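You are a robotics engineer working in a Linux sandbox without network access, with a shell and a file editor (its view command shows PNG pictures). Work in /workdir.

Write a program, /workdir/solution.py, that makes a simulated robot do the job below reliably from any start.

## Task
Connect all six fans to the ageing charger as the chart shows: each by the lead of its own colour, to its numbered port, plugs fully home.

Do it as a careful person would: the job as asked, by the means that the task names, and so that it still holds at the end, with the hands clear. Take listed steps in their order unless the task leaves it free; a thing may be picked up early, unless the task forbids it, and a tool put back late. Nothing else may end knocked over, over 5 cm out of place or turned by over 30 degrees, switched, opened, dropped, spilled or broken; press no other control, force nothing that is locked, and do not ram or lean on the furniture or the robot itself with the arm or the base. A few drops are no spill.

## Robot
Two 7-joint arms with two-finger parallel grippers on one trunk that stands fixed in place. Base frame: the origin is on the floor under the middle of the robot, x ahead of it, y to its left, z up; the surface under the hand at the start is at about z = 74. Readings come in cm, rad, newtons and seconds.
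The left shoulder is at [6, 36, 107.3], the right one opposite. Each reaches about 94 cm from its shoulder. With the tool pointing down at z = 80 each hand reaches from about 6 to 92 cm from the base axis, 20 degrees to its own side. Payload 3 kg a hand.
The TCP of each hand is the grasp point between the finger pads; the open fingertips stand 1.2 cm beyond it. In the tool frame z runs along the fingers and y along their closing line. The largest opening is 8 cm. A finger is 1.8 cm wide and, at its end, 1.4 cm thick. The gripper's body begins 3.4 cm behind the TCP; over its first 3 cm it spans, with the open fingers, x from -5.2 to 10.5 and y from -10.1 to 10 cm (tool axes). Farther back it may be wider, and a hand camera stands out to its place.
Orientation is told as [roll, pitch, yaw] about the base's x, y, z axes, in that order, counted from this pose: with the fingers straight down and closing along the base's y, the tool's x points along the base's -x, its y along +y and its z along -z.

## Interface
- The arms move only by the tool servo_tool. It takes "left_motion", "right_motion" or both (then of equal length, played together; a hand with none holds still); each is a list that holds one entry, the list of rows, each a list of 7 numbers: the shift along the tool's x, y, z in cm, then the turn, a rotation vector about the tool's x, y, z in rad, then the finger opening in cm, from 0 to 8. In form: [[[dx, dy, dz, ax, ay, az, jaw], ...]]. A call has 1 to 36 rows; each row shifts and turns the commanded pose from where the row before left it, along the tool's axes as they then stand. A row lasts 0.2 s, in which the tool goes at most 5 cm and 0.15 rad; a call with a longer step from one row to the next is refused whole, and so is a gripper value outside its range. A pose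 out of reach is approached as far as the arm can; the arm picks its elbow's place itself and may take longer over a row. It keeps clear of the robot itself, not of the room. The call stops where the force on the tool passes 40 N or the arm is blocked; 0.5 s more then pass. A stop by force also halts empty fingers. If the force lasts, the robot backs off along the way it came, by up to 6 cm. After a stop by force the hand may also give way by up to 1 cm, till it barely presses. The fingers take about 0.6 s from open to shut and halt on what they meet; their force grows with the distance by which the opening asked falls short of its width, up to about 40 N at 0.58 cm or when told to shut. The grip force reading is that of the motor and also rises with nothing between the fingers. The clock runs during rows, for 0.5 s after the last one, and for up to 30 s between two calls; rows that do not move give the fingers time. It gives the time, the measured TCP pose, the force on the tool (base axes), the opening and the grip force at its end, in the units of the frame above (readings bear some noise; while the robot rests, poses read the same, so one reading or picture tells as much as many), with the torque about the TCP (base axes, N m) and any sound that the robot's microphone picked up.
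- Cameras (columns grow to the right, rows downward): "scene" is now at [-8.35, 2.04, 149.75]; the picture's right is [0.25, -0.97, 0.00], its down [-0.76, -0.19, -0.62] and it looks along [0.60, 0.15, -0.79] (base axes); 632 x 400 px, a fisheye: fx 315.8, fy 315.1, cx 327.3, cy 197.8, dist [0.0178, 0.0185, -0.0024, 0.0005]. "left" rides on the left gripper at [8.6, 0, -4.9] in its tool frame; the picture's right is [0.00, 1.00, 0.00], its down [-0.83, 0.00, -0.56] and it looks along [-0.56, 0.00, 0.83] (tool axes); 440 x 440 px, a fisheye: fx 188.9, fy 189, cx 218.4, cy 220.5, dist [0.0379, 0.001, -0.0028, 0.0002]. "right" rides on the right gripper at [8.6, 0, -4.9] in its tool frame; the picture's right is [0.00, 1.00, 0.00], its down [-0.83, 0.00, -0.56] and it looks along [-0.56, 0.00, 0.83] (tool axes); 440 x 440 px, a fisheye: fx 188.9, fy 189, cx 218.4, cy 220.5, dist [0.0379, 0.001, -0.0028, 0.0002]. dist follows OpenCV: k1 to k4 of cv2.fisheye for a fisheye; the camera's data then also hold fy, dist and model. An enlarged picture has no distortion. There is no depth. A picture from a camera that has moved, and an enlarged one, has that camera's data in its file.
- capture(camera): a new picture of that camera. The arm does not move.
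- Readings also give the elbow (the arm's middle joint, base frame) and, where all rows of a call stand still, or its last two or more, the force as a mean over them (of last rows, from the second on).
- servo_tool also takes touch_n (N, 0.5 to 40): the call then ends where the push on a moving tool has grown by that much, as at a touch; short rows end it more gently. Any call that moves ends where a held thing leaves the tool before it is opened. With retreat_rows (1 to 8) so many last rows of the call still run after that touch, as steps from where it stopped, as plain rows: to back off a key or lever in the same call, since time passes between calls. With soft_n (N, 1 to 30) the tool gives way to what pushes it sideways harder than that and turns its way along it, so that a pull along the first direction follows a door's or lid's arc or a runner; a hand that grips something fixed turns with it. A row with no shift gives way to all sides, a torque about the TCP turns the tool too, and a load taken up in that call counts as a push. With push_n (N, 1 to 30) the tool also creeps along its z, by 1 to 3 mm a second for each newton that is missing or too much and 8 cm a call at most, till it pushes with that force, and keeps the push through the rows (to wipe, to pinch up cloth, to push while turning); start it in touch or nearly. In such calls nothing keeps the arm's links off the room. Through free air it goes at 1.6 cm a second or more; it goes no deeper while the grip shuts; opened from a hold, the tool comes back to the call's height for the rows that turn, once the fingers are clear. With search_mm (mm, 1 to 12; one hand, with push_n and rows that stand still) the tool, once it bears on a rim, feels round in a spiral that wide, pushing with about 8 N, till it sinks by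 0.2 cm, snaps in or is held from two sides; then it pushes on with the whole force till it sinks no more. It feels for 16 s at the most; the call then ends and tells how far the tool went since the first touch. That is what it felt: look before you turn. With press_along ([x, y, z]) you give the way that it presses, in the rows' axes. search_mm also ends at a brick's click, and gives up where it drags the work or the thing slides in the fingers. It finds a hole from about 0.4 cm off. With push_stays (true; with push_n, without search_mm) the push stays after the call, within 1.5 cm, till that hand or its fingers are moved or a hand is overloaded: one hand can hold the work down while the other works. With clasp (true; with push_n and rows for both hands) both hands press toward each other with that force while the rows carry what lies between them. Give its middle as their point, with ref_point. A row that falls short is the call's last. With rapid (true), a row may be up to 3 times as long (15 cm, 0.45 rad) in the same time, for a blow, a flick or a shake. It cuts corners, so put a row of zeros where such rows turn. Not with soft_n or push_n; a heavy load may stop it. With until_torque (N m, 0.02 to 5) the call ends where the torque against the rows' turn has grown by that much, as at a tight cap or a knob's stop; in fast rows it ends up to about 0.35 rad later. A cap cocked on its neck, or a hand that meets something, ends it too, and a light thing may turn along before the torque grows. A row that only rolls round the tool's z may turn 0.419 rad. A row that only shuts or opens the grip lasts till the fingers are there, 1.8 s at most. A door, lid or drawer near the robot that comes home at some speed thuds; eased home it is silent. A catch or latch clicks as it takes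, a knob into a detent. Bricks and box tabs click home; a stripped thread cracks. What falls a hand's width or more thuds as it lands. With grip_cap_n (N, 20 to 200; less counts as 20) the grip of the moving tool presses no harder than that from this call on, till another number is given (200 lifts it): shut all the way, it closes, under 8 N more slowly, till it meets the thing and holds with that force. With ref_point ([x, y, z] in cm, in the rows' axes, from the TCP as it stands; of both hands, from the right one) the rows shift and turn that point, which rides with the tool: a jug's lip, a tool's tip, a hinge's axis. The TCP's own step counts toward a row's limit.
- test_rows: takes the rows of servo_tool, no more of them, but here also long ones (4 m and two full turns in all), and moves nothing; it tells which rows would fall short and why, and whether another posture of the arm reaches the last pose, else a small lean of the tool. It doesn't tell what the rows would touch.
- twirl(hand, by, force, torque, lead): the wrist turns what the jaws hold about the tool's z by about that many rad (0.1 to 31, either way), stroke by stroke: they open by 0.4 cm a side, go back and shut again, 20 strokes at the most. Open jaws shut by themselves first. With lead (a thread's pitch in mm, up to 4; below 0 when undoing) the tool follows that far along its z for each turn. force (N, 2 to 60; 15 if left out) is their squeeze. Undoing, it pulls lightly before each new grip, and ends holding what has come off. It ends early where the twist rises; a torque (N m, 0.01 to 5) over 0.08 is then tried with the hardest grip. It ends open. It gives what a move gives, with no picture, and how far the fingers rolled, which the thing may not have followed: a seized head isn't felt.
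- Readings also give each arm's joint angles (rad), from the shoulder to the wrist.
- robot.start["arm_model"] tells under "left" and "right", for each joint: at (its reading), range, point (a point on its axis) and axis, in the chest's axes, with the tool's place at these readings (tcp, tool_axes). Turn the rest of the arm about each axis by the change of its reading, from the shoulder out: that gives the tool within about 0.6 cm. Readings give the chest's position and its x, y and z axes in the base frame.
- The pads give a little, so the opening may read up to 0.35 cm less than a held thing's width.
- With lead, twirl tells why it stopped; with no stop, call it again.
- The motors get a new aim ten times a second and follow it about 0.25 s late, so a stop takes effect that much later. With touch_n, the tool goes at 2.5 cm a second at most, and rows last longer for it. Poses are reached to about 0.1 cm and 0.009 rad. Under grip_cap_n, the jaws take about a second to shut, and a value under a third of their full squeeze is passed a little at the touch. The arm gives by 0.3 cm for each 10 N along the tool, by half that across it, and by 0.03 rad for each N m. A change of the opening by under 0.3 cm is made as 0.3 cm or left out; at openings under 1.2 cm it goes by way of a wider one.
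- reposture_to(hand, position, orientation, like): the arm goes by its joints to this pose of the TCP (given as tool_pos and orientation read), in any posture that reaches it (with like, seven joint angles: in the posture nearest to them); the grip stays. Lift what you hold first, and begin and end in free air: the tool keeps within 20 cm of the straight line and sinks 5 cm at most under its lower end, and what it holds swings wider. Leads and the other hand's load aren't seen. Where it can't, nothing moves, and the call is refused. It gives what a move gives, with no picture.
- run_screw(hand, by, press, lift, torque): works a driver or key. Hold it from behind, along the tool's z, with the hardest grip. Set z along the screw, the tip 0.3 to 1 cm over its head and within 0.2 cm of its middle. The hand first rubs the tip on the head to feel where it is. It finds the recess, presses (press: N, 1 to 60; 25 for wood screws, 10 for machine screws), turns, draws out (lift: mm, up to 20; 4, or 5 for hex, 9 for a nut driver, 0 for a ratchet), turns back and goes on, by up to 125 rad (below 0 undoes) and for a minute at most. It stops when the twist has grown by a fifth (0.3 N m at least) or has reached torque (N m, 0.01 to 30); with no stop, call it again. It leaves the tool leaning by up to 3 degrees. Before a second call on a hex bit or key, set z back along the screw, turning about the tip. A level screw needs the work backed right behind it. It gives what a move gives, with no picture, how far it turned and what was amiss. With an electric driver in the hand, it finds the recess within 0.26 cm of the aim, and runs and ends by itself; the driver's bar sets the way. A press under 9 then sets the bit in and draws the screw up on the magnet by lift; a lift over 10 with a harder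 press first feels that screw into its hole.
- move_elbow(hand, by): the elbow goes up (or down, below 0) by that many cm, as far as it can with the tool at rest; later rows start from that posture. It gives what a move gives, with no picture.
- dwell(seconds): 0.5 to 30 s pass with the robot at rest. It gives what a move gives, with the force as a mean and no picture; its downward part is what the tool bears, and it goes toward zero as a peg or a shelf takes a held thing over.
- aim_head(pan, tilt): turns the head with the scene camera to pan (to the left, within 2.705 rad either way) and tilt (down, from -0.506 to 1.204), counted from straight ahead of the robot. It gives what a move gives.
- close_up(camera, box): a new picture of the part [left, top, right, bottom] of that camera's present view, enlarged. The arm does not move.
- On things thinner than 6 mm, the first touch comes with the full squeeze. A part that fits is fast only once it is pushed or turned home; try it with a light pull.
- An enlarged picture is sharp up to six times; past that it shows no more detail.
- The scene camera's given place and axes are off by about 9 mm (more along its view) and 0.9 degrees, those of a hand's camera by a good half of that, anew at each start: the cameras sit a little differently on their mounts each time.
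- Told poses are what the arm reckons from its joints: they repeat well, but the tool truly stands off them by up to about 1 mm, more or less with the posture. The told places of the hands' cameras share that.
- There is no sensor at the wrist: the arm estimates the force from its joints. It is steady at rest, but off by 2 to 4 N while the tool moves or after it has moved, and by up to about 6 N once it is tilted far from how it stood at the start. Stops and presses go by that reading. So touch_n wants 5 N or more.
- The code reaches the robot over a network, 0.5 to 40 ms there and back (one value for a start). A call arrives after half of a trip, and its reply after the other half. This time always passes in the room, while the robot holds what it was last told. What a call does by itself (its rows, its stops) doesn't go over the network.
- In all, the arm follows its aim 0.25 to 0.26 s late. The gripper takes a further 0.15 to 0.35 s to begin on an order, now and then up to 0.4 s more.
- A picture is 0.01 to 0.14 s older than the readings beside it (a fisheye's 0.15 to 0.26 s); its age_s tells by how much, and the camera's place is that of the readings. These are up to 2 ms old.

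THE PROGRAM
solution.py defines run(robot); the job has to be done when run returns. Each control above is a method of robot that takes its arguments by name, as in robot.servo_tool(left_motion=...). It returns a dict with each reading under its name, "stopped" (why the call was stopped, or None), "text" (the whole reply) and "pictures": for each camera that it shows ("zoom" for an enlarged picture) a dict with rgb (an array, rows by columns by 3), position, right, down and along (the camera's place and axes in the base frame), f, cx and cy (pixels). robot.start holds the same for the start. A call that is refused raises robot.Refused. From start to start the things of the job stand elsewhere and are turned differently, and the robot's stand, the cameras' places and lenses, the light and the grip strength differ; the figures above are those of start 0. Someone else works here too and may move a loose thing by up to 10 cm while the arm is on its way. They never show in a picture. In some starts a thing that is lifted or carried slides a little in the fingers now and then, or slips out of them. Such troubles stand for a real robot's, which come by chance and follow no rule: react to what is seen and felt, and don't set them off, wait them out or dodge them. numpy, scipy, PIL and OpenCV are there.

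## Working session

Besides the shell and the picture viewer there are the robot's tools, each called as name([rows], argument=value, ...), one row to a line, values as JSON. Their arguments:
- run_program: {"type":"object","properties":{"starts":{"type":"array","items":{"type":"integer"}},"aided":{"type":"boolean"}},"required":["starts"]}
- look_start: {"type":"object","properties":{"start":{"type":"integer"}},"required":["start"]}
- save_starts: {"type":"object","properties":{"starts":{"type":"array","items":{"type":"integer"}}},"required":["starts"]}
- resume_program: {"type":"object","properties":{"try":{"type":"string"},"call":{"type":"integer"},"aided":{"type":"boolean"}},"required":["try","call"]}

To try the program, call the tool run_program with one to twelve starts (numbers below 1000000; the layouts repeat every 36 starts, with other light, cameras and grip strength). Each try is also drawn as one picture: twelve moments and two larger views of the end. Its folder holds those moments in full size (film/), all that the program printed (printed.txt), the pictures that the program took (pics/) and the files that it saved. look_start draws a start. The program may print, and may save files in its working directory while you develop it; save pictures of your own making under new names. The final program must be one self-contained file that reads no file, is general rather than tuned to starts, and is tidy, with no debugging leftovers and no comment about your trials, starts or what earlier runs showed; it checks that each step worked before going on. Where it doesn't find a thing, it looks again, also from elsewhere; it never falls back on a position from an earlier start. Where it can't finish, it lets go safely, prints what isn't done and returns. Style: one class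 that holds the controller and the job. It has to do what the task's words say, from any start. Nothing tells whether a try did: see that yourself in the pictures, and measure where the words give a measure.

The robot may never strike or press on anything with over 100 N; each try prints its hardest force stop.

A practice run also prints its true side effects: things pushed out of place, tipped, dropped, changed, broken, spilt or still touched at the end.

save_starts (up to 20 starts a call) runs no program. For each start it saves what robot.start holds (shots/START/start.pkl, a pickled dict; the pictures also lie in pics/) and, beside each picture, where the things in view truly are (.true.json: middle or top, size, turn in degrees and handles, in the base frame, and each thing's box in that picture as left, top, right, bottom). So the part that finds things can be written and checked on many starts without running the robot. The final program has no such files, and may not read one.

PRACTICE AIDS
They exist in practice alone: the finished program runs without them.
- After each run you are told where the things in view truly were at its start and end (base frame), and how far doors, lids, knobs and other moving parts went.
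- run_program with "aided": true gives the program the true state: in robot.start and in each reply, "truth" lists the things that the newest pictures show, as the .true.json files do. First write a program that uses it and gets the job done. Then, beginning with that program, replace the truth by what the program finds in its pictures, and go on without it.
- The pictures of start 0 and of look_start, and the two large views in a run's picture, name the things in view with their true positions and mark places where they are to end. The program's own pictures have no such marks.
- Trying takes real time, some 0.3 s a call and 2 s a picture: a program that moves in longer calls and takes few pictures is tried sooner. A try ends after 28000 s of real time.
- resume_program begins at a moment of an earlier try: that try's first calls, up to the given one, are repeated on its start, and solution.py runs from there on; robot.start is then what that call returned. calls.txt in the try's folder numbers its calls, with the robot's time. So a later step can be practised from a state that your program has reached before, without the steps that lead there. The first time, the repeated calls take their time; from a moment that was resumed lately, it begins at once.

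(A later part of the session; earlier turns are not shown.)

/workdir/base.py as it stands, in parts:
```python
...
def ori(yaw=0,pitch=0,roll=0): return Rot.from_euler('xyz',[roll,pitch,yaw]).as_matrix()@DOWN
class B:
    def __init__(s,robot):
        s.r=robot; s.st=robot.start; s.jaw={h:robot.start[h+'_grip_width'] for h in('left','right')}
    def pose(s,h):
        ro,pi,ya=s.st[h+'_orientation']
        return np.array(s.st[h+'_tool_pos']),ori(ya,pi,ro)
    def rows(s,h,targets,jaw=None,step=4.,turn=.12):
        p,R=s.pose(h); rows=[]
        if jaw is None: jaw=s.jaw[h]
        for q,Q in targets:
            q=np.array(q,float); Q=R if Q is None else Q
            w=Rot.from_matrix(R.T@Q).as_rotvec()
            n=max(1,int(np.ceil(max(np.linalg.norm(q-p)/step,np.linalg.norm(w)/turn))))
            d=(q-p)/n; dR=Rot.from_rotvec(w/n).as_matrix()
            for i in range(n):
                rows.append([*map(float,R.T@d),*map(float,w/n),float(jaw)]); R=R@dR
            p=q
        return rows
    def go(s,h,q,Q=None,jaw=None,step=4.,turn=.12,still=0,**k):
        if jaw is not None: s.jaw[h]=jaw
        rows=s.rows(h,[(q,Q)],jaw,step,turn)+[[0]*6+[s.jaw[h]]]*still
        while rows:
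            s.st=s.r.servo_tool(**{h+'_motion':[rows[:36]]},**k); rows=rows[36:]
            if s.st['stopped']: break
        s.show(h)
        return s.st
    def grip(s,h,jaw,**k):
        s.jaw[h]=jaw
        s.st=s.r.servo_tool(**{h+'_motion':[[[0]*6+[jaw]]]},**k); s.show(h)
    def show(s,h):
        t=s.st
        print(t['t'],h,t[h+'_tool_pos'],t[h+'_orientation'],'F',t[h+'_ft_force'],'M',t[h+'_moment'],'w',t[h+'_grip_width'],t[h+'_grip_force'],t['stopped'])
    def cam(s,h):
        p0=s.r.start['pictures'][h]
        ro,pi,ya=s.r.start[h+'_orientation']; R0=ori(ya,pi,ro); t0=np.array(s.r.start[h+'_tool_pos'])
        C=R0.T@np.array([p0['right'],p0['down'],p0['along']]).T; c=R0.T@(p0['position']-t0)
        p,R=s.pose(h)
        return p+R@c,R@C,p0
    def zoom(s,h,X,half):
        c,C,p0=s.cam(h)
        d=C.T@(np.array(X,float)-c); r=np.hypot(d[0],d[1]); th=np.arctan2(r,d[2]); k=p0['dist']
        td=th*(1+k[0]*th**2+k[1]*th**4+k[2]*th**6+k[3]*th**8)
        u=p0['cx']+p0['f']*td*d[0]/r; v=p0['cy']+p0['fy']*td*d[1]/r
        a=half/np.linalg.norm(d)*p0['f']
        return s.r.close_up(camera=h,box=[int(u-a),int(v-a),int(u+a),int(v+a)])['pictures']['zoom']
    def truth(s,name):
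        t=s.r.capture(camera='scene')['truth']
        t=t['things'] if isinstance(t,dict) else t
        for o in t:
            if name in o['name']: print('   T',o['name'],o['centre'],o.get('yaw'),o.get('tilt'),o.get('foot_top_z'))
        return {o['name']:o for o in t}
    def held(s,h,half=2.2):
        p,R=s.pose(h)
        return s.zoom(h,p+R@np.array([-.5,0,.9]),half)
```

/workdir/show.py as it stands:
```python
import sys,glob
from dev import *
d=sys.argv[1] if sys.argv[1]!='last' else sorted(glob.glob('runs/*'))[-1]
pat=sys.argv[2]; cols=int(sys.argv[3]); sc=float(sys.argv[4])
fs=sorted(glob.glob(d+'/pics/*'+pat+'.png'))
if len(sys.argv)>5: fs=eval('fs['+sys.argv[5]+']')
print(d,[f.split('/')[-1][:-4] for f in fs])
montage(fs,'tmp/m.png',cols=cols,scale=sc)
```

View /workdir/tmp/m.png

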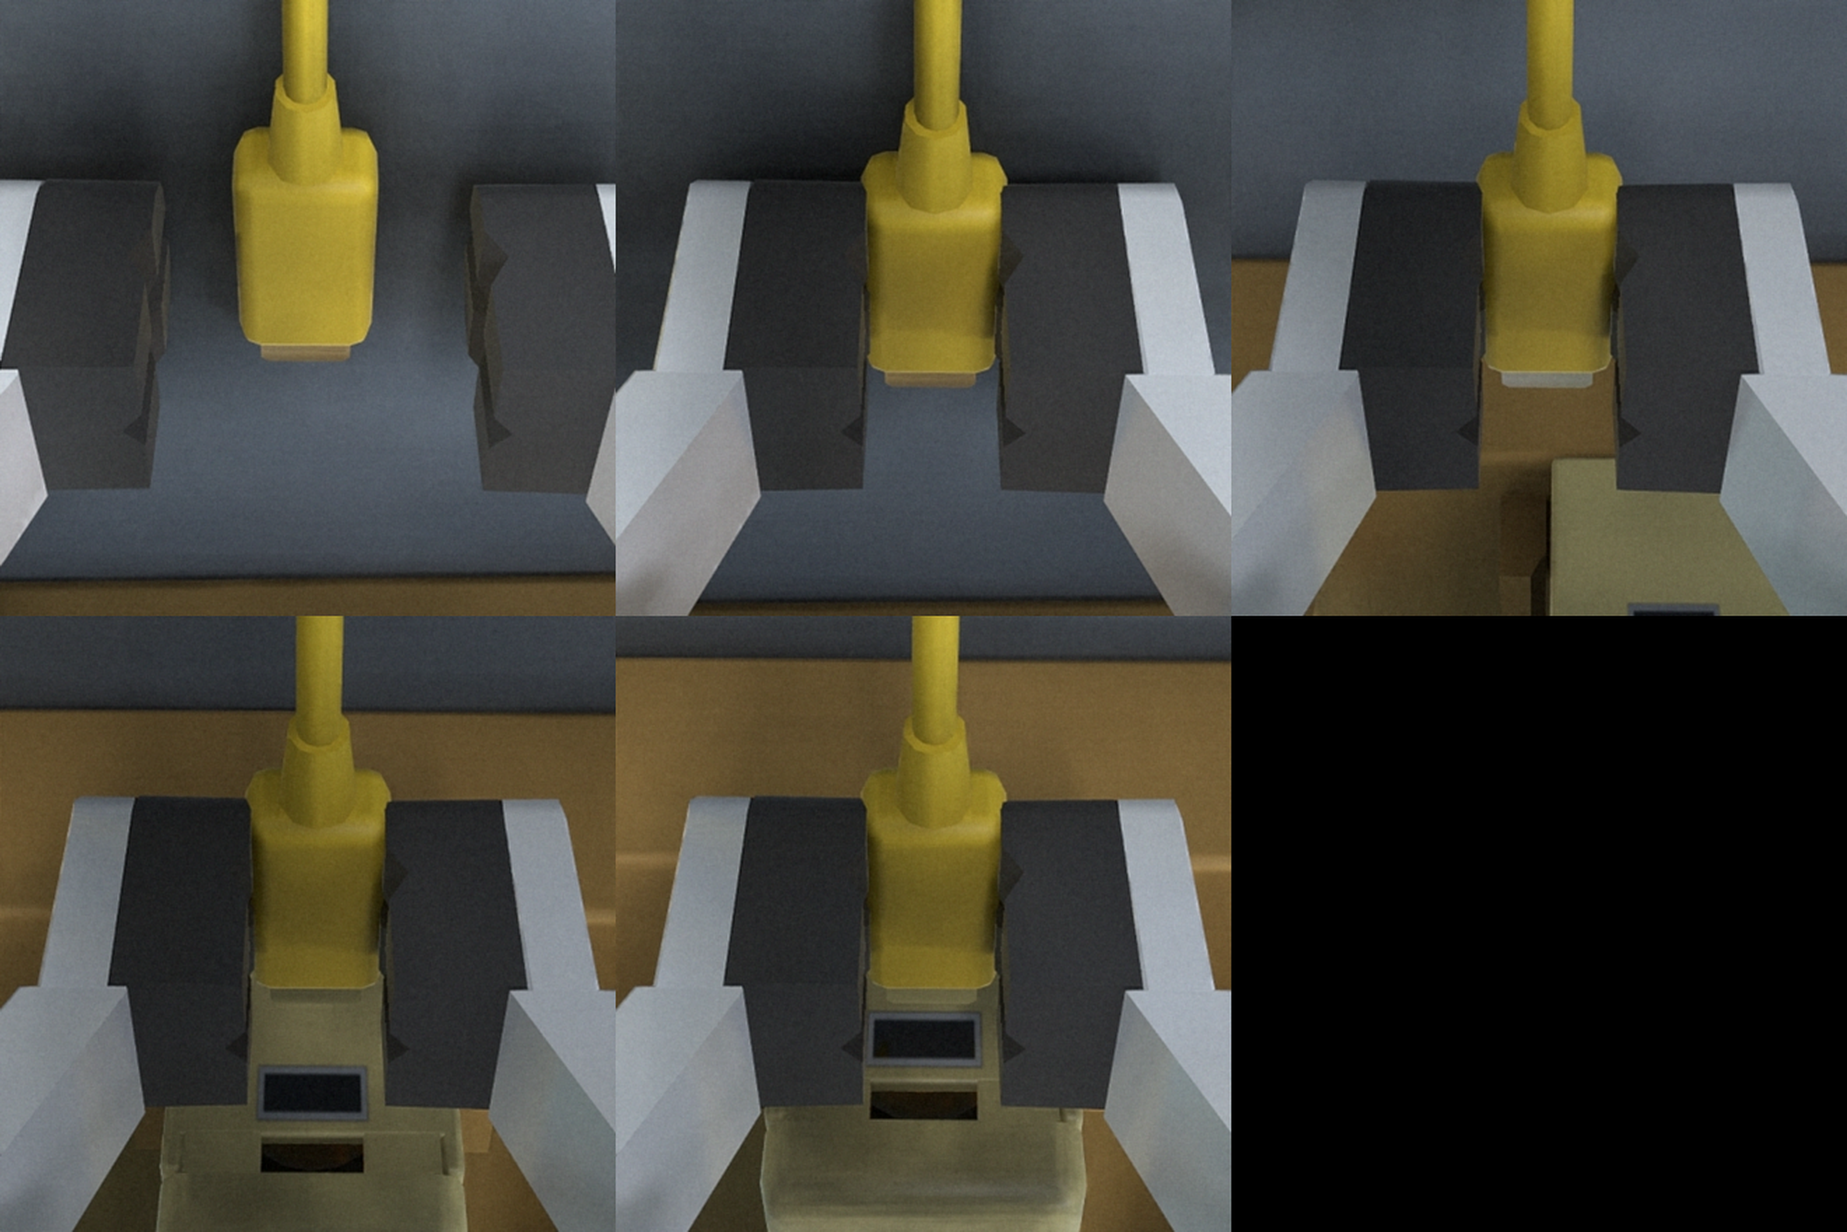

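```bash
cd /workdir; cat runs/006_start0/calls.txt | tail -4; cat > body.py <<'EOF'
import pickle
def run(robot):
    b=B(robot); h='left'; b.jaw[h]=0
    b.go(h,[65.5,18.48,79.95],ori(),still=3)
    b.held(h)
    for x in np.arange(65.7,67.1,.15):
        b.go(h,[x,18.48,79.95],ori(),still=2)
        extra=[l for l in b.st['text'].split('\n') if 'sound' in l.lower() or 'click' in l.lower()]
        if extra: print(extra)
        if b.st['left_ft_force'][0]<-22: break
    b.held(h); b.truth('yellow narrow')
    print(b.st['text'])
    b.grip(h,2.2)
    b.held(h); b.truth('yellow narrow')
    p,R=b.pose(h)
    b.go(h,p+[0,0,4],ori(),still=2)
    b.zoom(h,[67,18.5,79],2.5); b.truth('yellow narrow')
    b.go(h,[70,18.5,92],ori(),still=2,jaw=8)
    b.zoom(h,[67,18.5,79],2.5)
EOF
python3 - <<'EOF'
s=open('base.py').read()
s=s.replace("""        p0=s.r.start['pictures'][h]
        ro,pi,ya=s.r.start[h+'_orientation']; R0=ori(ya,pi,ro); t0=np.array(s.r.start[h+'_tool_pos'])
        C=R0.T@np.array([p0['right'],p0['down'],p0['along']]).T; c=R0.T@(p0['position']-t0)
""","""        p0=dict(f=188.9,fy=189.,cx=218.4,cy=220.5,dist=[0.0379,0.001,-0.0028,0.0002])
        C=Rot.from_rotvec([-.467,-.4666,1.5186]).as_matrix(); c=np.array([8.63,0,-4.885])
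""").replace("s.r=robot; s.st=robot.start; s.jaw={h:robot.start[h+'_grip_width'] for h in('left','right')}",
"s.r=robot; s.st=robot.start if 'left_tool_pos' in robot.start else robot.dwell(seconds=.5); s.jaw={h:s.st[h+'_grip_width'] for h in('left','right')}")
open('base.py','w').write(s)
EOF
cat base.py body.py > solution.py
```

```text
16 13.8 s servo_tool
17 13.8 s close_up
18 13.8 s capture
19 13.8 s capture
```

resume_program(try="runs/006_start0", call=16, aided=true)

```text
start 0: the program ran to its end; ended at 30 s after 21 calls; force stops 0; side effects: none; picture: runs/007_start0/film.png
truly, at the start (base frame, cm): blue charge lead middle [46.4, 25.7, 74.2]; blue wide plug middle [60.2, 24.0, 74.4], turned -89.0 degrees; blue narrow plug middle [60.1, 28.0, 74.4], turned -89.0 degrees; yellow charge lead middle [46.9, 14.4, 74.2]; yellow wide plug middle [60.6, 11.9, 74.4], turned -92.0 degrees; yellow narrow plug middle [60.7, 15.9, 74.4], turned -92.0 degrees; green charge lead middle [44.9, -6.9, 74.3]; green wide plug middle [58.5, -1.9, 74.4], turned -66.0 degrees; green narrow plug middle [54.9, 1.6, 74.4], turned -70.0 degrees; purple charge lead middle [45.9, -8.0, 74.3]; purple wide plug middle [59.6, -7.9, 74.4], turned -85.0 degrees; purple narrow plug middle [59.4, -11.3, 74.4], turned -97.0 degrees; white charge lead middle [49.9, -28.9, 74.2]; white wide plug middle [60.7, -20.1, 74.4], turned -57.0 degrees; white narrow plug middle [62.8, -23.5, 74.4], turned -57.0 degrees; pink charge lead middle [42.7, -33.2, 74.4]
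truly, at the end (base frame, cm): blue charge lead middle [46.4, 25.7, 74.2]; blue wide plug middle [60.2, 24.0, 74.4], turned -89.0 degrees; blue narrow plug middle [60.1, 28.0, 74.4], turned -89.0 degrees; yellow charge lead middle [50.8, 17.4, 75.3]; yellow wide plug middle [60.6, 11.9, 74.4], turned -91.0 degrees; yellow narrow plug middle [66.9, 18.5, 79.0], turned -90.0 degrees; green charge lead middle [44.9, -6.9, 74.3]; green wide plug middle [58.5, -1.9, 74.4], turned -66.0 degrees; green narrow plug middle [54.9, 1.6, 74.4], turned -70.0 degrees; purple charge lead middle [45.9, -8.0, 74.3]; purple wide plug middle [59.6, -7.9, 74.4], turned -85.0 degrees; purple narrow plug middle [59.4, -11.3, 74.4], turned -97.0 degrees; white charge lead middle [49.9, -28.9, 74.2]; white wide plug middle [60.7, -20.1, 74.4], turned -57.0 degrees; white narrow plug middle [62.8, -23.5, 74.4], turned -57.0 degrees; pink charge lead middle [42.7, -33.2, 74.4]
, -0.7] M [-0.01, -0.04, -0.03] w 1.07 40.1 None
16.2 left [65.73, 18.41, 79.94] [0.007, 0.004, -0.002] F [-1.0, -1.3, 0.6] M [0.08, 0.03, -0.12] w 1.07 39.5 None
17.3 left [65.87, 18.5, 80.03] [-0.002, 0.0, -0.002] F [-1.8, -1.3, 1.0] M [-0.04, -0.09, -0.11] w 1.07 39.9 None
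18.4 left [65.94, 18.5, 80.02] [-0.002, 0.0, -0.002] F [-3.9, -0.7, 3.6] M [-0.08, -0.15, -0.12] w 1.07 40.3 None
19.5 left [66.07, 18.47, 80.03] [-0.002, -0.002, 0.007] F [-6.2, 0.3, 6.3] M [-0.17, -0.05, -0.09] w 1.07 39.6 None
20.6 left [66.13, 18.49, 79.99] [0.0, -0.004, -0.004] F [-12.8, 0.1, 9.9] M [-0.14, -0.17, -0.1] w 1.07 39.7 None
21.7 left [66.36, 18.5, 80.02] [0.0, -0.002, -0.002] F [-16.2, 1.8, 10.3] M [-0.14, -0.11, -0.06] w 1.07 40.6 None
22.8 left [66.69, 18.49, 80.03] [0.007, 0.005, -0.002] F [-16.2, 1.8, 12.2] M [-0.01, -0.18, -0.03] w 1.07 40.0 None
23.9 left [66.69, 18.49, 80.01] [-0.005, 0.002, 0.009] F [-16.5, 2.5, 13.9] M [-0.01, -0.15, -0.15] w 1.07 40.5 None
25.0 left [66.72, 18.46, 79.98] [0.005, -0.002, -0.002] F [-23.3, 4.6, 16.8] M [-0.1, -0.15, -0.06] w 1.07 39.8 None
   T yellow narrow plug [66.9, 18.5, 78.9] -90.0 92 [78.5, 79.4]
t: 25.0
left_tool_pos: [66.72, 18.46, 79.98]
left_orientation: [0.005, -0.002, -0.002]
left_ft_force: [-23.3, 4.6, 16.8]
left_mean force: [-23.01, 4.61, 16.39]
left_moment: [-0.1, -0.15, -0.06]
left_grip_width: 1.07
left_grip_force: 39.8
left_joint angles: [0.232, 0.653, 0.049, 1.88, -0.061, 0.611, 0.319]
left_elbow: [30.98, 29.72, 127.4]
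right_tool_pos: [49.95, -44.89, 105.06]
right_orientation: [0.0, 0.001, 0.0]
right_ft_force: [-0.2, 0.4, 1.4]
right_mean force: [-0.24, 0.46, 1.45]
right_moment: [-0.28, 0.0, -0.06]
right_grip_width: 8.0
right_grip_force: 0.1
right_joint angles: [-0.084, -0.271, -0.112, 2.421, -0.037, 0.991, -0.171]
right_elbow: [5.39, -36.89, 139.89]
left joints allow a turn about the tool's z of: [4.538, -2.269]
chest position: [-0.09, 0.02, 107.3]
chest axes: [[1.0, 0.0, 0.0008], [0.0, 1.0, 0.0], [-0.0008, 0.0, 1.0]]
head pan, tilt: [0.248, 0.908]
27.0 left [66.68, 18.58, 79.98] [0.005, 0.0, -0.002] F [-1.1, 0.7, 1.0] M [-0.14, -0.03, -0.15] w 2.17 0.1 None
   T yellow narrow plug [66.9, 18.5, 79.0] -90.0 91 [78.6, 79.4]
28.1 left [67.22, 18.45, 83.49] [-0.004, -0.004, -0.002] F [-0.7, 0.0, 0.7] M [-0.02, -0.1, -0.04] w 2.17 0.0 None
   T yellow narrow plug [66.9, 18.5, 79.0] -90.0 91 [78.6, 79.4]
29.6 left [70.03, 18.49, 91.97] [0.0, 0.0, -0.002] F [-0.8, 0.0, -1.3] M [0.01, -0.11, -0.12] w 7.95 0.1 None
```

```bash
cd /workdir; python3 show.py last zoom 3 1.2 -5:; cat $(ls -d runs/* | tail -1)/printed.txt | cut -c1-250 | grep -v "^right\|^chest"
```

```text
runs/007_start0 ['021_zoom', '033_zoom', '036_zoom', '039_zoom', '042_zoom']
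15.1 left [65.48, 18.44, 79.98] [-0.002, 0.0, 0.007] F [-1.4, 0.5, -0.7] M [-0.01, -0.04, -0.03] w 1.07 40.1 None
16.2 left [65.73, 18.41, 79.94] [0.007, 0.004, -0.002] F [-1.0, -1.3, 0.6] M [0.08, 0.03, -0.12] w 1.07 39.5 None
17.3 left [65.87, 18.5, 80.03] [-0.002, 0.0, -0.002] F [-1.8, -1.3, 1.0] M [-0.04, -0.09, -0.11] w 1.07 39.9 None
18.4 left [65.94, 18.5, 80.02] [-0.002, 0.0, -0.002] F [-3.9, -0.7, 3.6] M [-0.08, -0.15, -0.12] w 1.07 40.3 None
19.5 left [66.07, 18.47, 80.03] [-0.002, -0.002, 0.007] F [-6.2, 0.3, 6.3] M [-0.17, -0.05, -0.09] w 1.07 39.6 None
20.6 left [66.13, 18.49, 79.99] [0.0, -0.004, -0.004] F [-12.8, 0.1, 9.9] M [-0.14, -0.17, -0.1] w 1.07 39.7 None
21.7 left [66.36, 18.5, 80.02] [0.0, -0.002, -0.002] F [-16.2, 1.8, 10.3] M [-0.14, -0.11, -0.06] w 1.07 40.6 None
22.8 left [66.69, 18.49, 80.03] [0.007, 0.005, -0.002] F [-16.2, 1.8, 12.2] M [-0.01, -0.18, -0.03] w 1.07 40.0 None
23.9 left [66.69, 18.49, 80.01] [-0.005, 0.002, 0.009] F [-16.5, 2.5, 13.9] M [-0.01, -0.15, -0.15] w 1.07 40.5 None
25.0 left [66.72, 18.46, 79.98] [0.005, -0.002, -0.002] F [-23.3, 4.6, 16.8] M [-0.1, -0.15, -0.06] w 1.07 39.8 None
   T yellow narrow plug [66.9, 18.5, 78.9] -90.0 92 [78.5, 79.4]
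t: 25.0
left_tool_pos: [66.72, 18.46, 79.98]
left_orientation: [0.005, -0.002, -0.002]
left_ft_force: [-23.3, 4.6, 16.8]
left_mean force: [-23.01, 4.61, 16.39]
left_moment: [-0.1, -0.15, -0.06]
left_grip_width: 1.07
left_grip_force: 39.8
left_joint angles: [0.232, 0.653, 0.049, 1.88, -0.061, 0.611, 0.319]
left_elbow: [30.98, 29.72, 127.4]
left joints allow a turn about the tool's z of: [4.538, -2.269]
head pan, tilt: [0.248, 0.908]
27.0 left [66.68, 18.58, 79.98] [0.005, 0.0, -0.002] F [-1.1, 0.7, 1.0] M [-0.14, -0.03, -0.15] w 2.17 0.1 None
   T yellow narrow plug [66.9, 18.5, 79.0] -90.0 91 [78.6, 79.4]
28.1 left [67.22, 18.45, 83.49] [-0.004, -0.004, -0.002] F [-0.7, 0.0, 0.7] M [-0.02, -0.1, -0.04] w 2.17 0.0 None
   T yellow narrow plug [66.9, 18.5, 79.0] -90.0 91 [78.6, 79.4]
29.6 left [70.03, 18.49, 91.97] [0.0, 0.0, -0.002] F [-0.8, 0.0, -1.3] M [0.01, -0.11, -0.12] w 7.95 0.1 None
```

View /workdir/tmp/m.png

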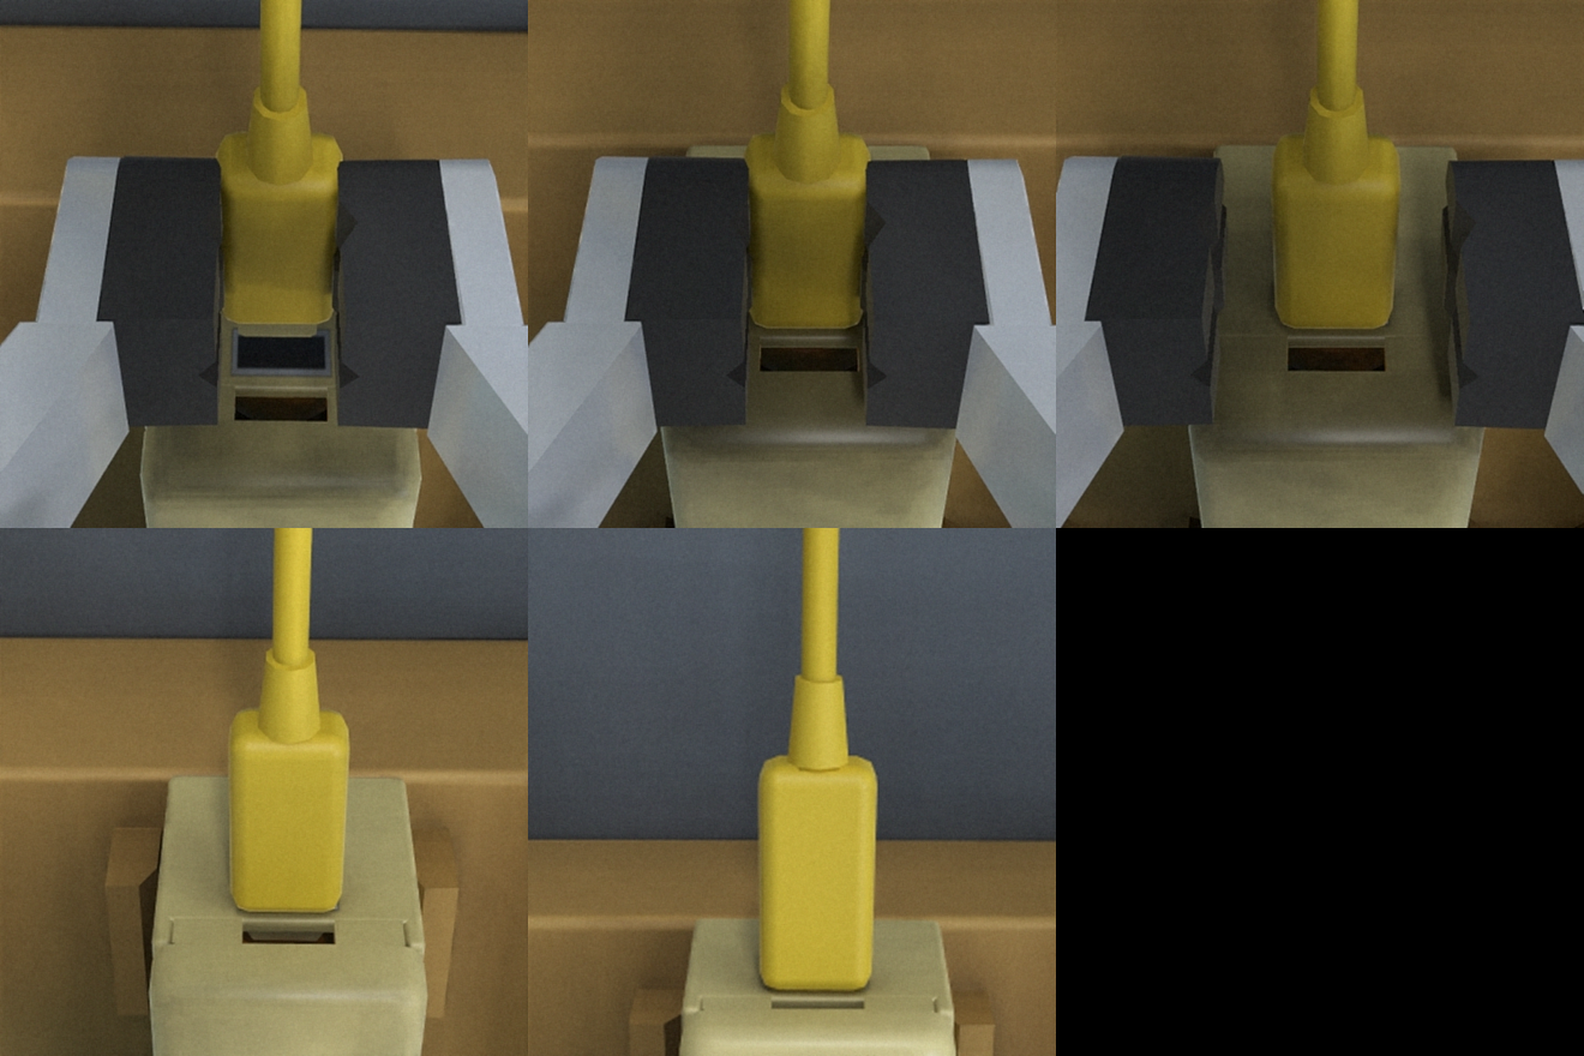

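```bash
cd /workdir; python3 - <<'EOF'
s=open('base.py').read()
s=s.replace("p,R=s.pose(h); rows=[]","p,R=s.cmd[h]; rows=[]")
s=s.replace("for h in('left','right')}\n","for h in('left','right')}\n        s.cmd={h:s.pose(h) for h in s.jaw}\n")
s=s.replace("""            if s.st['stopped']: break
""","""            if s.st['stopped']: break
        s.cmd[h]=s.pose(h) if s.st['stopped'] or 'push_n' in k or 'soft_n' in k else (np.array(q,float),s.cmd[h][1] if Q is None else Q)
""")
s=s.replace("t['stopped'])","(t['stopped'] or '')[:60],{k:v for k,v in t.items() if not k.startswith(('left','right','chest','head')) and k not in('t','stopped','text','truth','pictures')} or '')")
open('base.py','w').write(s)
EOF
cat > body.py <<'EOF'
def run(robot):
    b=B(robot); h='left'
    b.go('right',[50,-45,105],ori())
    b.go(h,[64,0,80],ori(),still=2)
    for i in range(5): b.go(h,[64,0+.02*i,80],ori(),still=1)
    for i in range(5): b.go(h,[64,.08,80+.02*i],ori(),still=1)
    for i in range(4): b.go(h,[64,.08,80.08],ori(),still=1)
    T=b.truth('xx')
    for name,y in (('green',4.5),('white',-1.5),('blue',1.5)):
        T=b.truth(name+' wide'); o=T[name+' wide plug']
        yaw=np.radians(o['yaw']+90); ax=np.array([np.cos(yaw),np.sin(yaw),0])
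        g=np.array(o['centre'])-ax*.9
        b.go(h,[g[0],g[1],83],ori(yaw),jaw=2.8)
        b.go(h,[g[0],g[1],75.4],ori(yaw),still=1)
        b.grip(h,0)
        b.go(h,[g[0],g[1],82],ori(yaw))
        b.go(h,[62,y,82],ori())
        b.go(h,[64.6,y,79],ori(),still=2)
        b.held(h); b.truth(name+' wide')
        for x in np.arange(65,66.8,.2):
            b.go(h,[x,y,79],ori(),still=2)
            if b.st['left_ft_force'][0]<-22: break
        b.held(h); b.truth('wide')
        b.grip(h,1.8)
        b.held(h)
        p,R=b.pose(h)
        b.go(h,p+[0,0,4],ori())
        b.go(h,[60,y,88],ori())
    b.go(h,[70,1.5,92],ori(),still=2,jaw=8)
    b.zoom(h,[67,1.5,78],5); b.truth('wide')
EOF
cat base.py body.py > solution.py
```

```text
(no output)
```

run_program(starts=[0], aided=true)

```text
start 0: the program ran to its end; ended at 85 s after 92 calls; force stops 0; side effects: none; picture: runs/008_start0/film.png
truly, at the start (base frame, cm): blue charge lead middle [46.4, 25.7, 74.2]; blue wide plug middle [60.2, 24.0, 74.4], turned -89.0 degrees; blue narrow plug middle [60.1, 28.0, 74.4], turned -89.0 degrees; yellow charge lead middle [46.9, 14.4, 74.2]; yellow wide plug middle [60.6, 11.9, 74.4], turned -92.0 degrees; yellow narrow plug middle [60.7, 15.9, 74.4], turned -92.0 degrees; green charge lead middle [44.9, -6.9, 74.3]; green wide plug middle [58.5, -1.9, 74.4], turned -66.0 degrees; green narrow plug middle [54.9, 1.6, 74.4], turned -70.0 degrees; purple charge lead middle [45.9, -8.0, 74.3]; purple wide plug middle [59.6, -7.9, 74.4], turned -85.0 degrees; purple narrow plug middle [59.4, -11.3, 74.4], turned -97.0 degrees; white charge lead middle [49.9, -28.9, 74.2]; white wide plug middle [60.7, -20.1, 74.4], turned -57.0 degrees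; white narrow plug middle [62.8, -23.5, 74.4], turned -57.0 degrees; pink charge lead middle [42.7, -33.2, 74.4]
truly, at the end (base frame, cm): blue charge lead middle [51.8, 12.0, 75.2]; blue wide plug middle [66.8, 1.5, 78.0], turned -90.0 degrees; blue narrow plug middle [60.3, 27.8, 74.4], turned -63.0 degrees; yellow charge lead middle [46.9, 14.4, 74.2]; yellow wide plug middle [60.6, 11.9, 74.4], turned -92.0 degrees; yellow narrow plug middle [60.7, 15.9, 74.4], turned -92.0 degrees; green charge lead middle [50.3, -0.8, 75.2]; green wide plug middle [66.7, 4.6, 78.1], turned -92.0 degrees; green narrow plug middle [55.5, 2.7, 74.4], turned -103.0 degrees; purple charge lead middle [46.1, -7.4, 74.3]; purple wide plug middle [59.6, -7.9, 74.4], turned -86.0 degrees; purple narrow plug middle [59.5, -11.1, 74.4], turned -108.0 degrees; white charge lead middle [54.3, -17.2, 75.2]; white wide plug middle [66.7, -1.6, 78.1], turned -87.0 degrees; white narrow plug middle [62.9, -23.5, 74.4], turned -54.0 degrees; pink charge lead middle [42.4, -31.6, 74.3]
 0.002, 0.014] F [0.4, -0.1, 1.0] M [-0.1, -0.01, -0.07] w 1.5 40.1  
65.6 left [59.29, 23.97, 81.9] [0.004, 0.002, 0.012] F [0.3, -0.4, -0.3] M [0.07, -0.11, 0.0] w 1.5 40.4  
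68.0 left [62.0, 1.54, 81.98] [0.003, -0.003, 0.0] F [-0.9, 0.6, -1.0] M [-0.21, -0.03, -0.03] w 1.5 39.9  
69.3 left [64.53, 1.6, 79.01] [0.003, -0.002, 0.0] F [-1.0, -0.5, 1.6] M [0.04, 0.05, 0.01] w 1.5 39.9  
   T blue wide plug [65.5, 1.6, 78.1] -89.0 90 [77.7, 78.5]
70.4 left [64.61, 1.53, 78.94] [0.005, 0.003, 0.005] F [-9.5, 0.7, 2.8] M [-0.05, 0.15, 0.21] w 1.5 39.4  
71.5 left [64.65, 1.49, 78.93] [0.007, 0.005, 0.009] F [-13.3, 1.4, 2.9] M [-0.03, 0.23, 0.2] w 1.5 39.5  
72.6 left [64.69, 1.47, 78.87] [0.007, 0.009, 0.011] F [-19.1, 2.1, 3.4] M [-0.02, 0.17, 0.38] w 1.5 40.0  
73.7 left [65.28, 1.53, 78.92] [0.003, 0.002, 0.0] F [-10.9, -0.3, 1.1] M [-0.01, -0.12, -0.02] w 1.5 40.7  
74.8 left [65.32, 1.47, 78.92] [0.005, 0.004, -0.002] F [-14.0, 0.1, 1.7] M [-0.09, -0.12, -0.07] w 1.5 40.5  
75.9 left [65.41, 1.49, 78.92] [0.005, 0.005, -0.002] F [-17.4, 0.6, 2.9] M [-0.1, -0.11, -0.03] w 1.5 40.1  
77.0 left [65.81, 1.49, 78.93] [0.005, 0.003, -0.002] F [-12.5, -0.7, 1.1] M [0.01, -0.21, -0.12] w 1.5 39.8  {'heard': 'snap'}
78.2 left [65.82, 1.49, 78.94] [0.005, 0.005, -0.002] F [-17.5, -0.1, 2.6] M [0.04, -0.21, -0.09] w 1.5 40.2  
79.2 left [65.83, 1.49, 78.94] [0.005, 0.009, -0.001] F [-24.7, 3.0, 4.7] M [0.06, -0.21, 0.0] w 1.5 39.6  
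   T blue wide plug [66.8, 1.5, 78.0] -90.0 90 [77.6, 78.5]
   T yellow wide plug [60.6, 11.9, 74.4] -92.0 90 [74.0, 74.8]
   T green wide plug [66.7, 4.5, 77.9] -90.0 92 [77.4, 78.4]
   T purple wide plug [59.6, -7.9, 74.4] -86.0 90 [74.0, 74.8]
   T white wide plug [66.8, -1.5, 78.0] -90.0 91 [77.5, 78.4]
82.1 left [65.78, 1.49, 78.94] [0.002, 0.0, -0.003] F [-3.9, 1.8, -0.1] M [-0.01, -0.2, -0.14] w 1.73 0.1  
83.0 left [65.72, 1.49, 82.89] [0.0, -0.002, -0.002] F [0.2, -1.1, -1.1] M [0.09, 0.19, -0.05] w 1.8 0.0  
83.9 left [59.96, 1.54, 87.92] [-0.002, -0.004, -0.002] F [0.8, -0.3, 0.5] M [-0.03, 0.2, 0.02] w 1.8 0.1  
85.4 left [69.92, 1.55, 92.02] [0.0, -0.002, -0.004] F [-1.9, -0.1, -0.2] M [0.08, -0.13, -0.06] w 7.95 0.0  
   T blue wide plug [66.8, 1.5, 78.0] -90.0 90 [77.6, 78.4]
   T yellow wide plug [60.6, 11.9, 74.4] -92.0 90 [74.0, 74.8]
   T green wide plug [66.7, 4.6, 78.1] -92.0 87 [77.5, 78.6]
   T purple wide plug [59.6, -7.9, 74.4] -86.0 90 [74.0, 74.8]
   T white wide plug [66.7, -1.6, 78.1] -87.0 87 [77.5, 78.7]
```

```bash
cd /workdir; python3 show.py last zoom 4 1; cat $(ls -d runs/* | tail -1)/printed.txt | cut -c1-150 | head -75
```

```text
runs/008_start0 ['029_zoom', '041_zoom', '044_zoom', '055_zoom', '067_zoom', '070_zoom', '081_zoom', '093_zoom', '096_zoom', '101_zoom']
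2.1 right [50.06, -44.89, 105.04] [0.0, 0.001, 0.0] F [0.4, 1.2, 2.7] M [-0.18, -0.12, -0.12] w 8.0 0.1  
4.8 left [63.94, -0.01, 79.91] [0.0, 0.0, 0.0] F [-1.7, 1.3, -0.3] M [-0.1, -0.3, -0.14] w 8.0 0.2  
5.7 left [63.94, -0.01, 79.93] [0.0, 0.0, 0.0] F [-1.9, 1.2, -0.3] M [-0.09, -0.3, -0.14] w 8.0 0.1  
6.6 left [63.94, -0.01, 79.93] [0.0, 0.0, 0.0] F [-2.0, 1.3, -0.1] M [-0.11, -0.31, -0.15] w 8.0 0.1  
7.5 left [63.94, -0.01, 79.93] [0.0, 0.0, 0.0] F [-1.9, 1.2, -0.3] M [-0.07, -0.3, -0.17] w 8.0 0.1  
8.4 left [63.94, -0.01, 79.93] [0.0, 0.0, 0.0] F [-2.1, 1.2, -0.2] M [-0.09, -0.34, -0.14] w 8.0 0.0  
9.3 left [63.91, 0.1, 79.95] [0.0, 0.0, 0.0] F [-2.3, 0.6, 0.9] M [-0.05, -0.34, -0.12] w 8.0 0.3  
10.2 left [63.9, 0.1, 79.95] [0.0, 0.0, 0.0] F [-2.4, 0.7, 1.1] M [-0.07, -0.32, -0.12] w 8.0 0.2  
11.1 left [63.91, 0.1, 79.95] [0.0, 0.0, 0.0] F [-2.4, 0.7, 1.1] M [-0.04, -0.33, -0.11] w 8.0 0.0  
12.0 left [63.9, 0.1, 79.95] [0.0, 0.0, 0.0] F [-2.3, 0.6, 1.0] M [-0.04, -0.32, -0.13] w 8.0 0.0  
12.9 left [63.96, 0.09, 80.02] [0.0, 0.0, 0.0] F [-1.2, 0.5, 0.0] M [-0.04, -0.22, -0.08] w 8.0 0.1  
13.8 left [63.95, 0.09, 80.01] [0.0, 0.0, 0.0] F [-1.2, 0.6, 0.0] M [-0.05, -0.21, -0.07] w 8.0 0.0  
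14.7 left [63.95, 0.09, 80.01] [0.0, 0.0, 0.0] F [-1.1, 0.7, 0.0] M [-0.07, -0.19, -0.07] w 8.0 0.0  
15.6 left [63.95, 0.09, 80.01] [0.0, 0.0, 0.0] F [-1.2, 0.5, 0.0] M [-0.04, -0.18, -0.06] w 8.0 0.1  
16.5 left [63.95, 0.09, 80.01] [0.0, 0.0, 0.0] F [-1.3, 0.7, 0.2] M [-0.06, -0.21, -0.07] w 8.0 0.1  
17.4 left [63.95, 0.09, 80.01] [0.0, 0.0, 0.0] F [-1.2, 0.6, 0.1] M [-0.06, -0.21, -0.06] w 8.0 0.1  
   T green wide plug [58.5, -1.9, 74.4] -66.0 90 [74.0, 74.9]
18.8 left [57.62, -2.3, 83.02] [-0.002, -0.002, 0.426] F [1.3, -0.9, -0.6] M [0.02, 0.27, -0.05] w 2.8 0.1  
19.9 left [57.66, -2.31, 75.39] [0.0, 0.0, 0.421] F [-0.2, 0.7, 1.1] M [-0.04, -0.16, 0.12] w 2.8 0.1  
21.0 left [57.67, -2.28, 75.38] [-0.002, 0.0, 0.421] F [-0.6, 0.2, 1.1] M [-0.03, -0.2, 0.11] w 1.5 39.7  
21.9 left [57.58, -2.24, 81.89] [0.0, 0.0, 0.422] F [0.0, -0.9, -0.9] M [0.08, -0.14, 0.06] w 1.5 40.2  
23.3 left [61.94, 4.49, 81.97] [0.002, -0.002, 0.001] F [-1.7, -0.1, 0.1] M [-0.09, -0.13, -0.09] w 1.5 40.0  
24.4 left [64.53, 4.52, 78.99] [0.0, -0.002, 0.001] F [-0.9, -0.2, 1.4] M [-0.03, -0.08, 0.02] w 1.5 40.3  
   T green wide plug [65.5, 4.5, 78.0] -90.0 90 [77.6, 78.5]
25.6 left [64.94, 4.51, 78.94] [0.0, 0.0, 0.003] F [-3.8, -0.2, -0.3] M [-0.07, -0.24, -0.04] w 1.5 39.9  
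26.6 left [65.06, 4.44, 78.94] [0.0, 0.0, 0.003] F [-5.6, 0.0, -0.4] M [-0.05, -0.16, -0.06] w 1.5 39.5  
27.8 left [65.12, 4.47, 78.96] [0.0, 0.002, 0.002] F [-9.5, 0.0, 0.5] M [-0.11, -0.24, -0.09] w 1.5 40.7  
28.9 left [65.27, 4.45, 78.95] [0.002, 0.002, 0.004] F [-11.8, 2.0, 1.6] M [-0.13, -0.22, -0.01] w 1.5 40.4  
30.0 left [65.36, 4.47, 78.94] [0.002, 0.003, 0.004] F [-15.8, 2.9, 3.1] M [-0.19, -0.25, 0.01] w 1.5 39.6  
31.1 left [65.72, 4.48, 78.96] [0.0, 0.002, 0.004] F [-10.2, 0.5, 1.3] M [-0.17, -0.12, -0.03] w 1.5 39.8  {'heard': 'snap'}
32.2 left [65.8, 4.46, 78.96] [0.002, 0.003, 0.004] F [-14.2, 1.8, 2.8] M [-0.13, -0.27, -0.06] w 1.5 40.3  
33.3 left [65.81, 4.46, 78.97] [0.004, 0.005, 0.004] F [-18.3, 2.4, 4.4] M [-0.14, -0.24, -0.04] w 1.5 39.7  
34.4 left [65.82, 4.46, 78.97] [0.005, 0.007, 0.004] F [-24.8, 4.6, 6.7] M [-0.1, -0.25, 0.01] w 1.5 40.5  
   T blue wide plug [60.2, 24.0, 74.4] -89.0 90 [74.0, 74.8]
   T yellow wide plug [60.6, 11.9, 74.4] -92.0 90 [74.0, 74.8]
   T green wide plug [66.8, 4.5, 78.0] -90.0 90 [77.6, 78.4]
   T purple wide plug [59.6, -7.9, 74.4] -86.0 90 [74.0, 74.8]
   T white wide plug [60.7, -20.1, 74.4] -57.0 90 [74.0, 74.8]
36.0 left [65.88, 4.46, 78.89] [0.005, 0.009, 0.004] F [-2.8, -0.7, 0.6] M [-0.13, -0.24, 0.1] w 1.8 0.1  
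36.8 left [65.84, 4.49, 82.78] [-0.002, -0.004, 0.003] F [-1.1, -0.7, -0.4] M [-0.01, -0.33, -0.09] w 1.8 0.0  
37.8 left [59.94, 4.53, 87.95] [-0.002, -0.005, 0.003] F [-1.2, -0.7, 1.4] M [-0.07, -0.29, -0.08] w 1.8 0.1  
   T white wide plug [60.7, -20.1, 74.4] -57.0 90 [74.0, 74.8]
40.5 left [59.96, -20.46, 82.97] [0.0, 0.002, 0.574] F [0.0, -0.4, 0.3] M [-0.16, 0.03, -0.12] w 2.8 0.1  
41.6 left [59.93, -20.52, 75.37] [0.0, 0.002, 0.572] F [0.1, -1.5, 0.7] M [0.13, -0.05, 0.09] w 2.8 0.1  
43.2 left [59.94, -20.54, 75.46] [0.002, 0.001, 0.574] F [-0.5, -0.5, 3.0] M [0.1, -0.06, 0.1] w 1.5 40.1  
44.3 left [59.92, -20.56, 81.9] [0.002, 0.001, 0.574] F [-1.6, -0.6, -0.4] M [0.0, -0.16, -0.18] w 1.5 39.2  
45.8 left [61.86, -1.59, 81.98] [-0.005, 0.0, -0.004] F [-0.5, -1.3, -0.2] M [0.12, -0.06, -0.08] w 1.48 40.0  
46.9 left [64.56, -1.43, 78.9] [-0.004, 0.0, 0.0] F [0.2, -0.1, 0.0] M [0.02, 0.13, -0.06] w 1.48 39.9  
   T white wide plug [65.4, -1.4, 77.9] -90.0 90 [77.4, 78.3]
48.0 left [64.99, -1.47, 78.91] [-0.004, 0.0, 0.0] F [-0.9, 0.1, 0.1] M [-0.13, -0.03, -0.05] w 1.48 40.3  
49.2 left [65.09, -1.58, 79.01] [-0.004, -0.002, -0.002] F [-4.5, 0.8, 2.3] M [-0.25, -0.11, -0.07] w 1.48 40.5  
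50.3 left [65.19, -1.55, 79.02] [-0.004, 0.0, 0.0] F [-7.2, 1.7, 3.8] M [-0.19, -0.15, 0.0] w 1.48 39.9  
51.4 left [65.24, -1.54, 79.03] [-0.004, 0.0, -0.002] F [-10.8, 2.1, 4.4] M [-0.12, -0.17, -0.01] w 1.48 39.7  
52.5 left [65.43, -1.53, 79.01] [-0.002, 0.002, 0.0] F [-12.7, 3.3, 5.1] M [-0.04, -0.14, -0.03] w 1.48 40.4  
53.6 left [65.51, -1.5, 79.04] [0.0, 0.004, 0.0] F [-16.4, 4.1, 6.4] M [-0.06, -0.11, 0.01] w 1.48 40.0  
54.7 left [65.92, -1.53, 79.02] [-0.002, 0.002, 0.0] F [-9.5, 2.4, 3.5] M [-0.03, -0.17, -0.09] w 1.48 40.2  {'heard': 'snap'}
55.8 left [65.93, -1.54, 79.03] [-0.002, 0.004, 0.0] F [-14.0, 3.9, 4.7] M [-0.02, -0.16, -0.06] w 1.48 39.9  
56.9 left [65.94, -1.54, 79.03] [0.0, 0.005, 0.0] F [-19.3, 4.6, 6.4] M [-0.01, -0.13, -0.06] w 1.48 40.1  
   T blue wide plug [60.2, 24.0, 74.4] -89.0 90 [74.0, 74.8]
   T yellow wide plug [60.6, 11.9, 74.4] -92.0 90 [74.0, 74.8]
   T green wide plug [66.8, 4.5, 78.0] -90.0 90 [77.6, 78.4]
   T purple wide plug [59.6, -7.9, 74.4] -86.0 90 [74.0, 74.8]
   T white wide plug [66.8, -1.5, 78.0] -90.0 90 [77.6, 78.4]
58.5 left [65.93, -1.54, 79.04] [0.0, 0.007, 0.0] F [-0.2, 0.0, -0.3] M [-0.06, -0.13, -0.15] w 1.77 0.0  
59.6 left [65.88, -1.5, 83.0] [0.002, -0.002, 0.0] F [0.0, 1.1, -1.1] M [-0.18, -0.05, -0.09] w 1.77 0.1  
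60.5 left [59.9, -1.52, 87.92] [0.0, -0.007, 0.0] F [0.9, -1.1, -0.7] M [0.08, -0.1, -0.09] w 1.77 0.1  
   T blue wide plug [60.2, 24.0, 74.4] -89.0 90 [74.0, 74.8]
62.5 left [59.31, 23.98, 83.02] [0.0, 0.0, 0.012] F [-1.2, -0.4, 0.2] M [-0.02, -0.29, -0.21] w 2.77 0.1  
63.5 left [59.28, 23.98, 75.3] [0.003, 0.002, 0.014] F [0.4, 0.0, 1.0] M [-0.11, 0.0, -0.07] w 2.77 0.0  
64.7 left [59.27, 23.97, 75.31] [0.003, 0.002, 0.014] F [0.4, -0.1, 1.0] M [-0.1, -0.01, -0.07] w 1.5 40.1  
65.6 left [59.29, 23.97, 81.9] [0.004, 0.002, 0.012] F [0.3, -0.4, -0.3] M [0.07, -0.11, 0.0] w 1.5 40.4  
68.0 left [62.0, 1.54, 81.98] [0.003, -0.003, 0.0] F [-0.9, 0.6, -1.0] M [-0.21, -0.03, -0.03] w 1.5 39.9  
69.3 left [64.53, 1.6, 79.01] [0.003, -0.002, 0.0] F [-1.0, -0.5, 1.6] M [0.04, 0.05, 0.01] w 1.5 39.9  
   T blue wide plug [65.5, 1.6, 78.1] -89.0 90 [77.7, 78.5]
70.4 left [64.61, 1.53, 78.94] [0.005, 0.003, 0.005] F [-9.5, 0.7, 2.8] M [-0.05, 0.15, 0.21] w 1.5 39.4  
```

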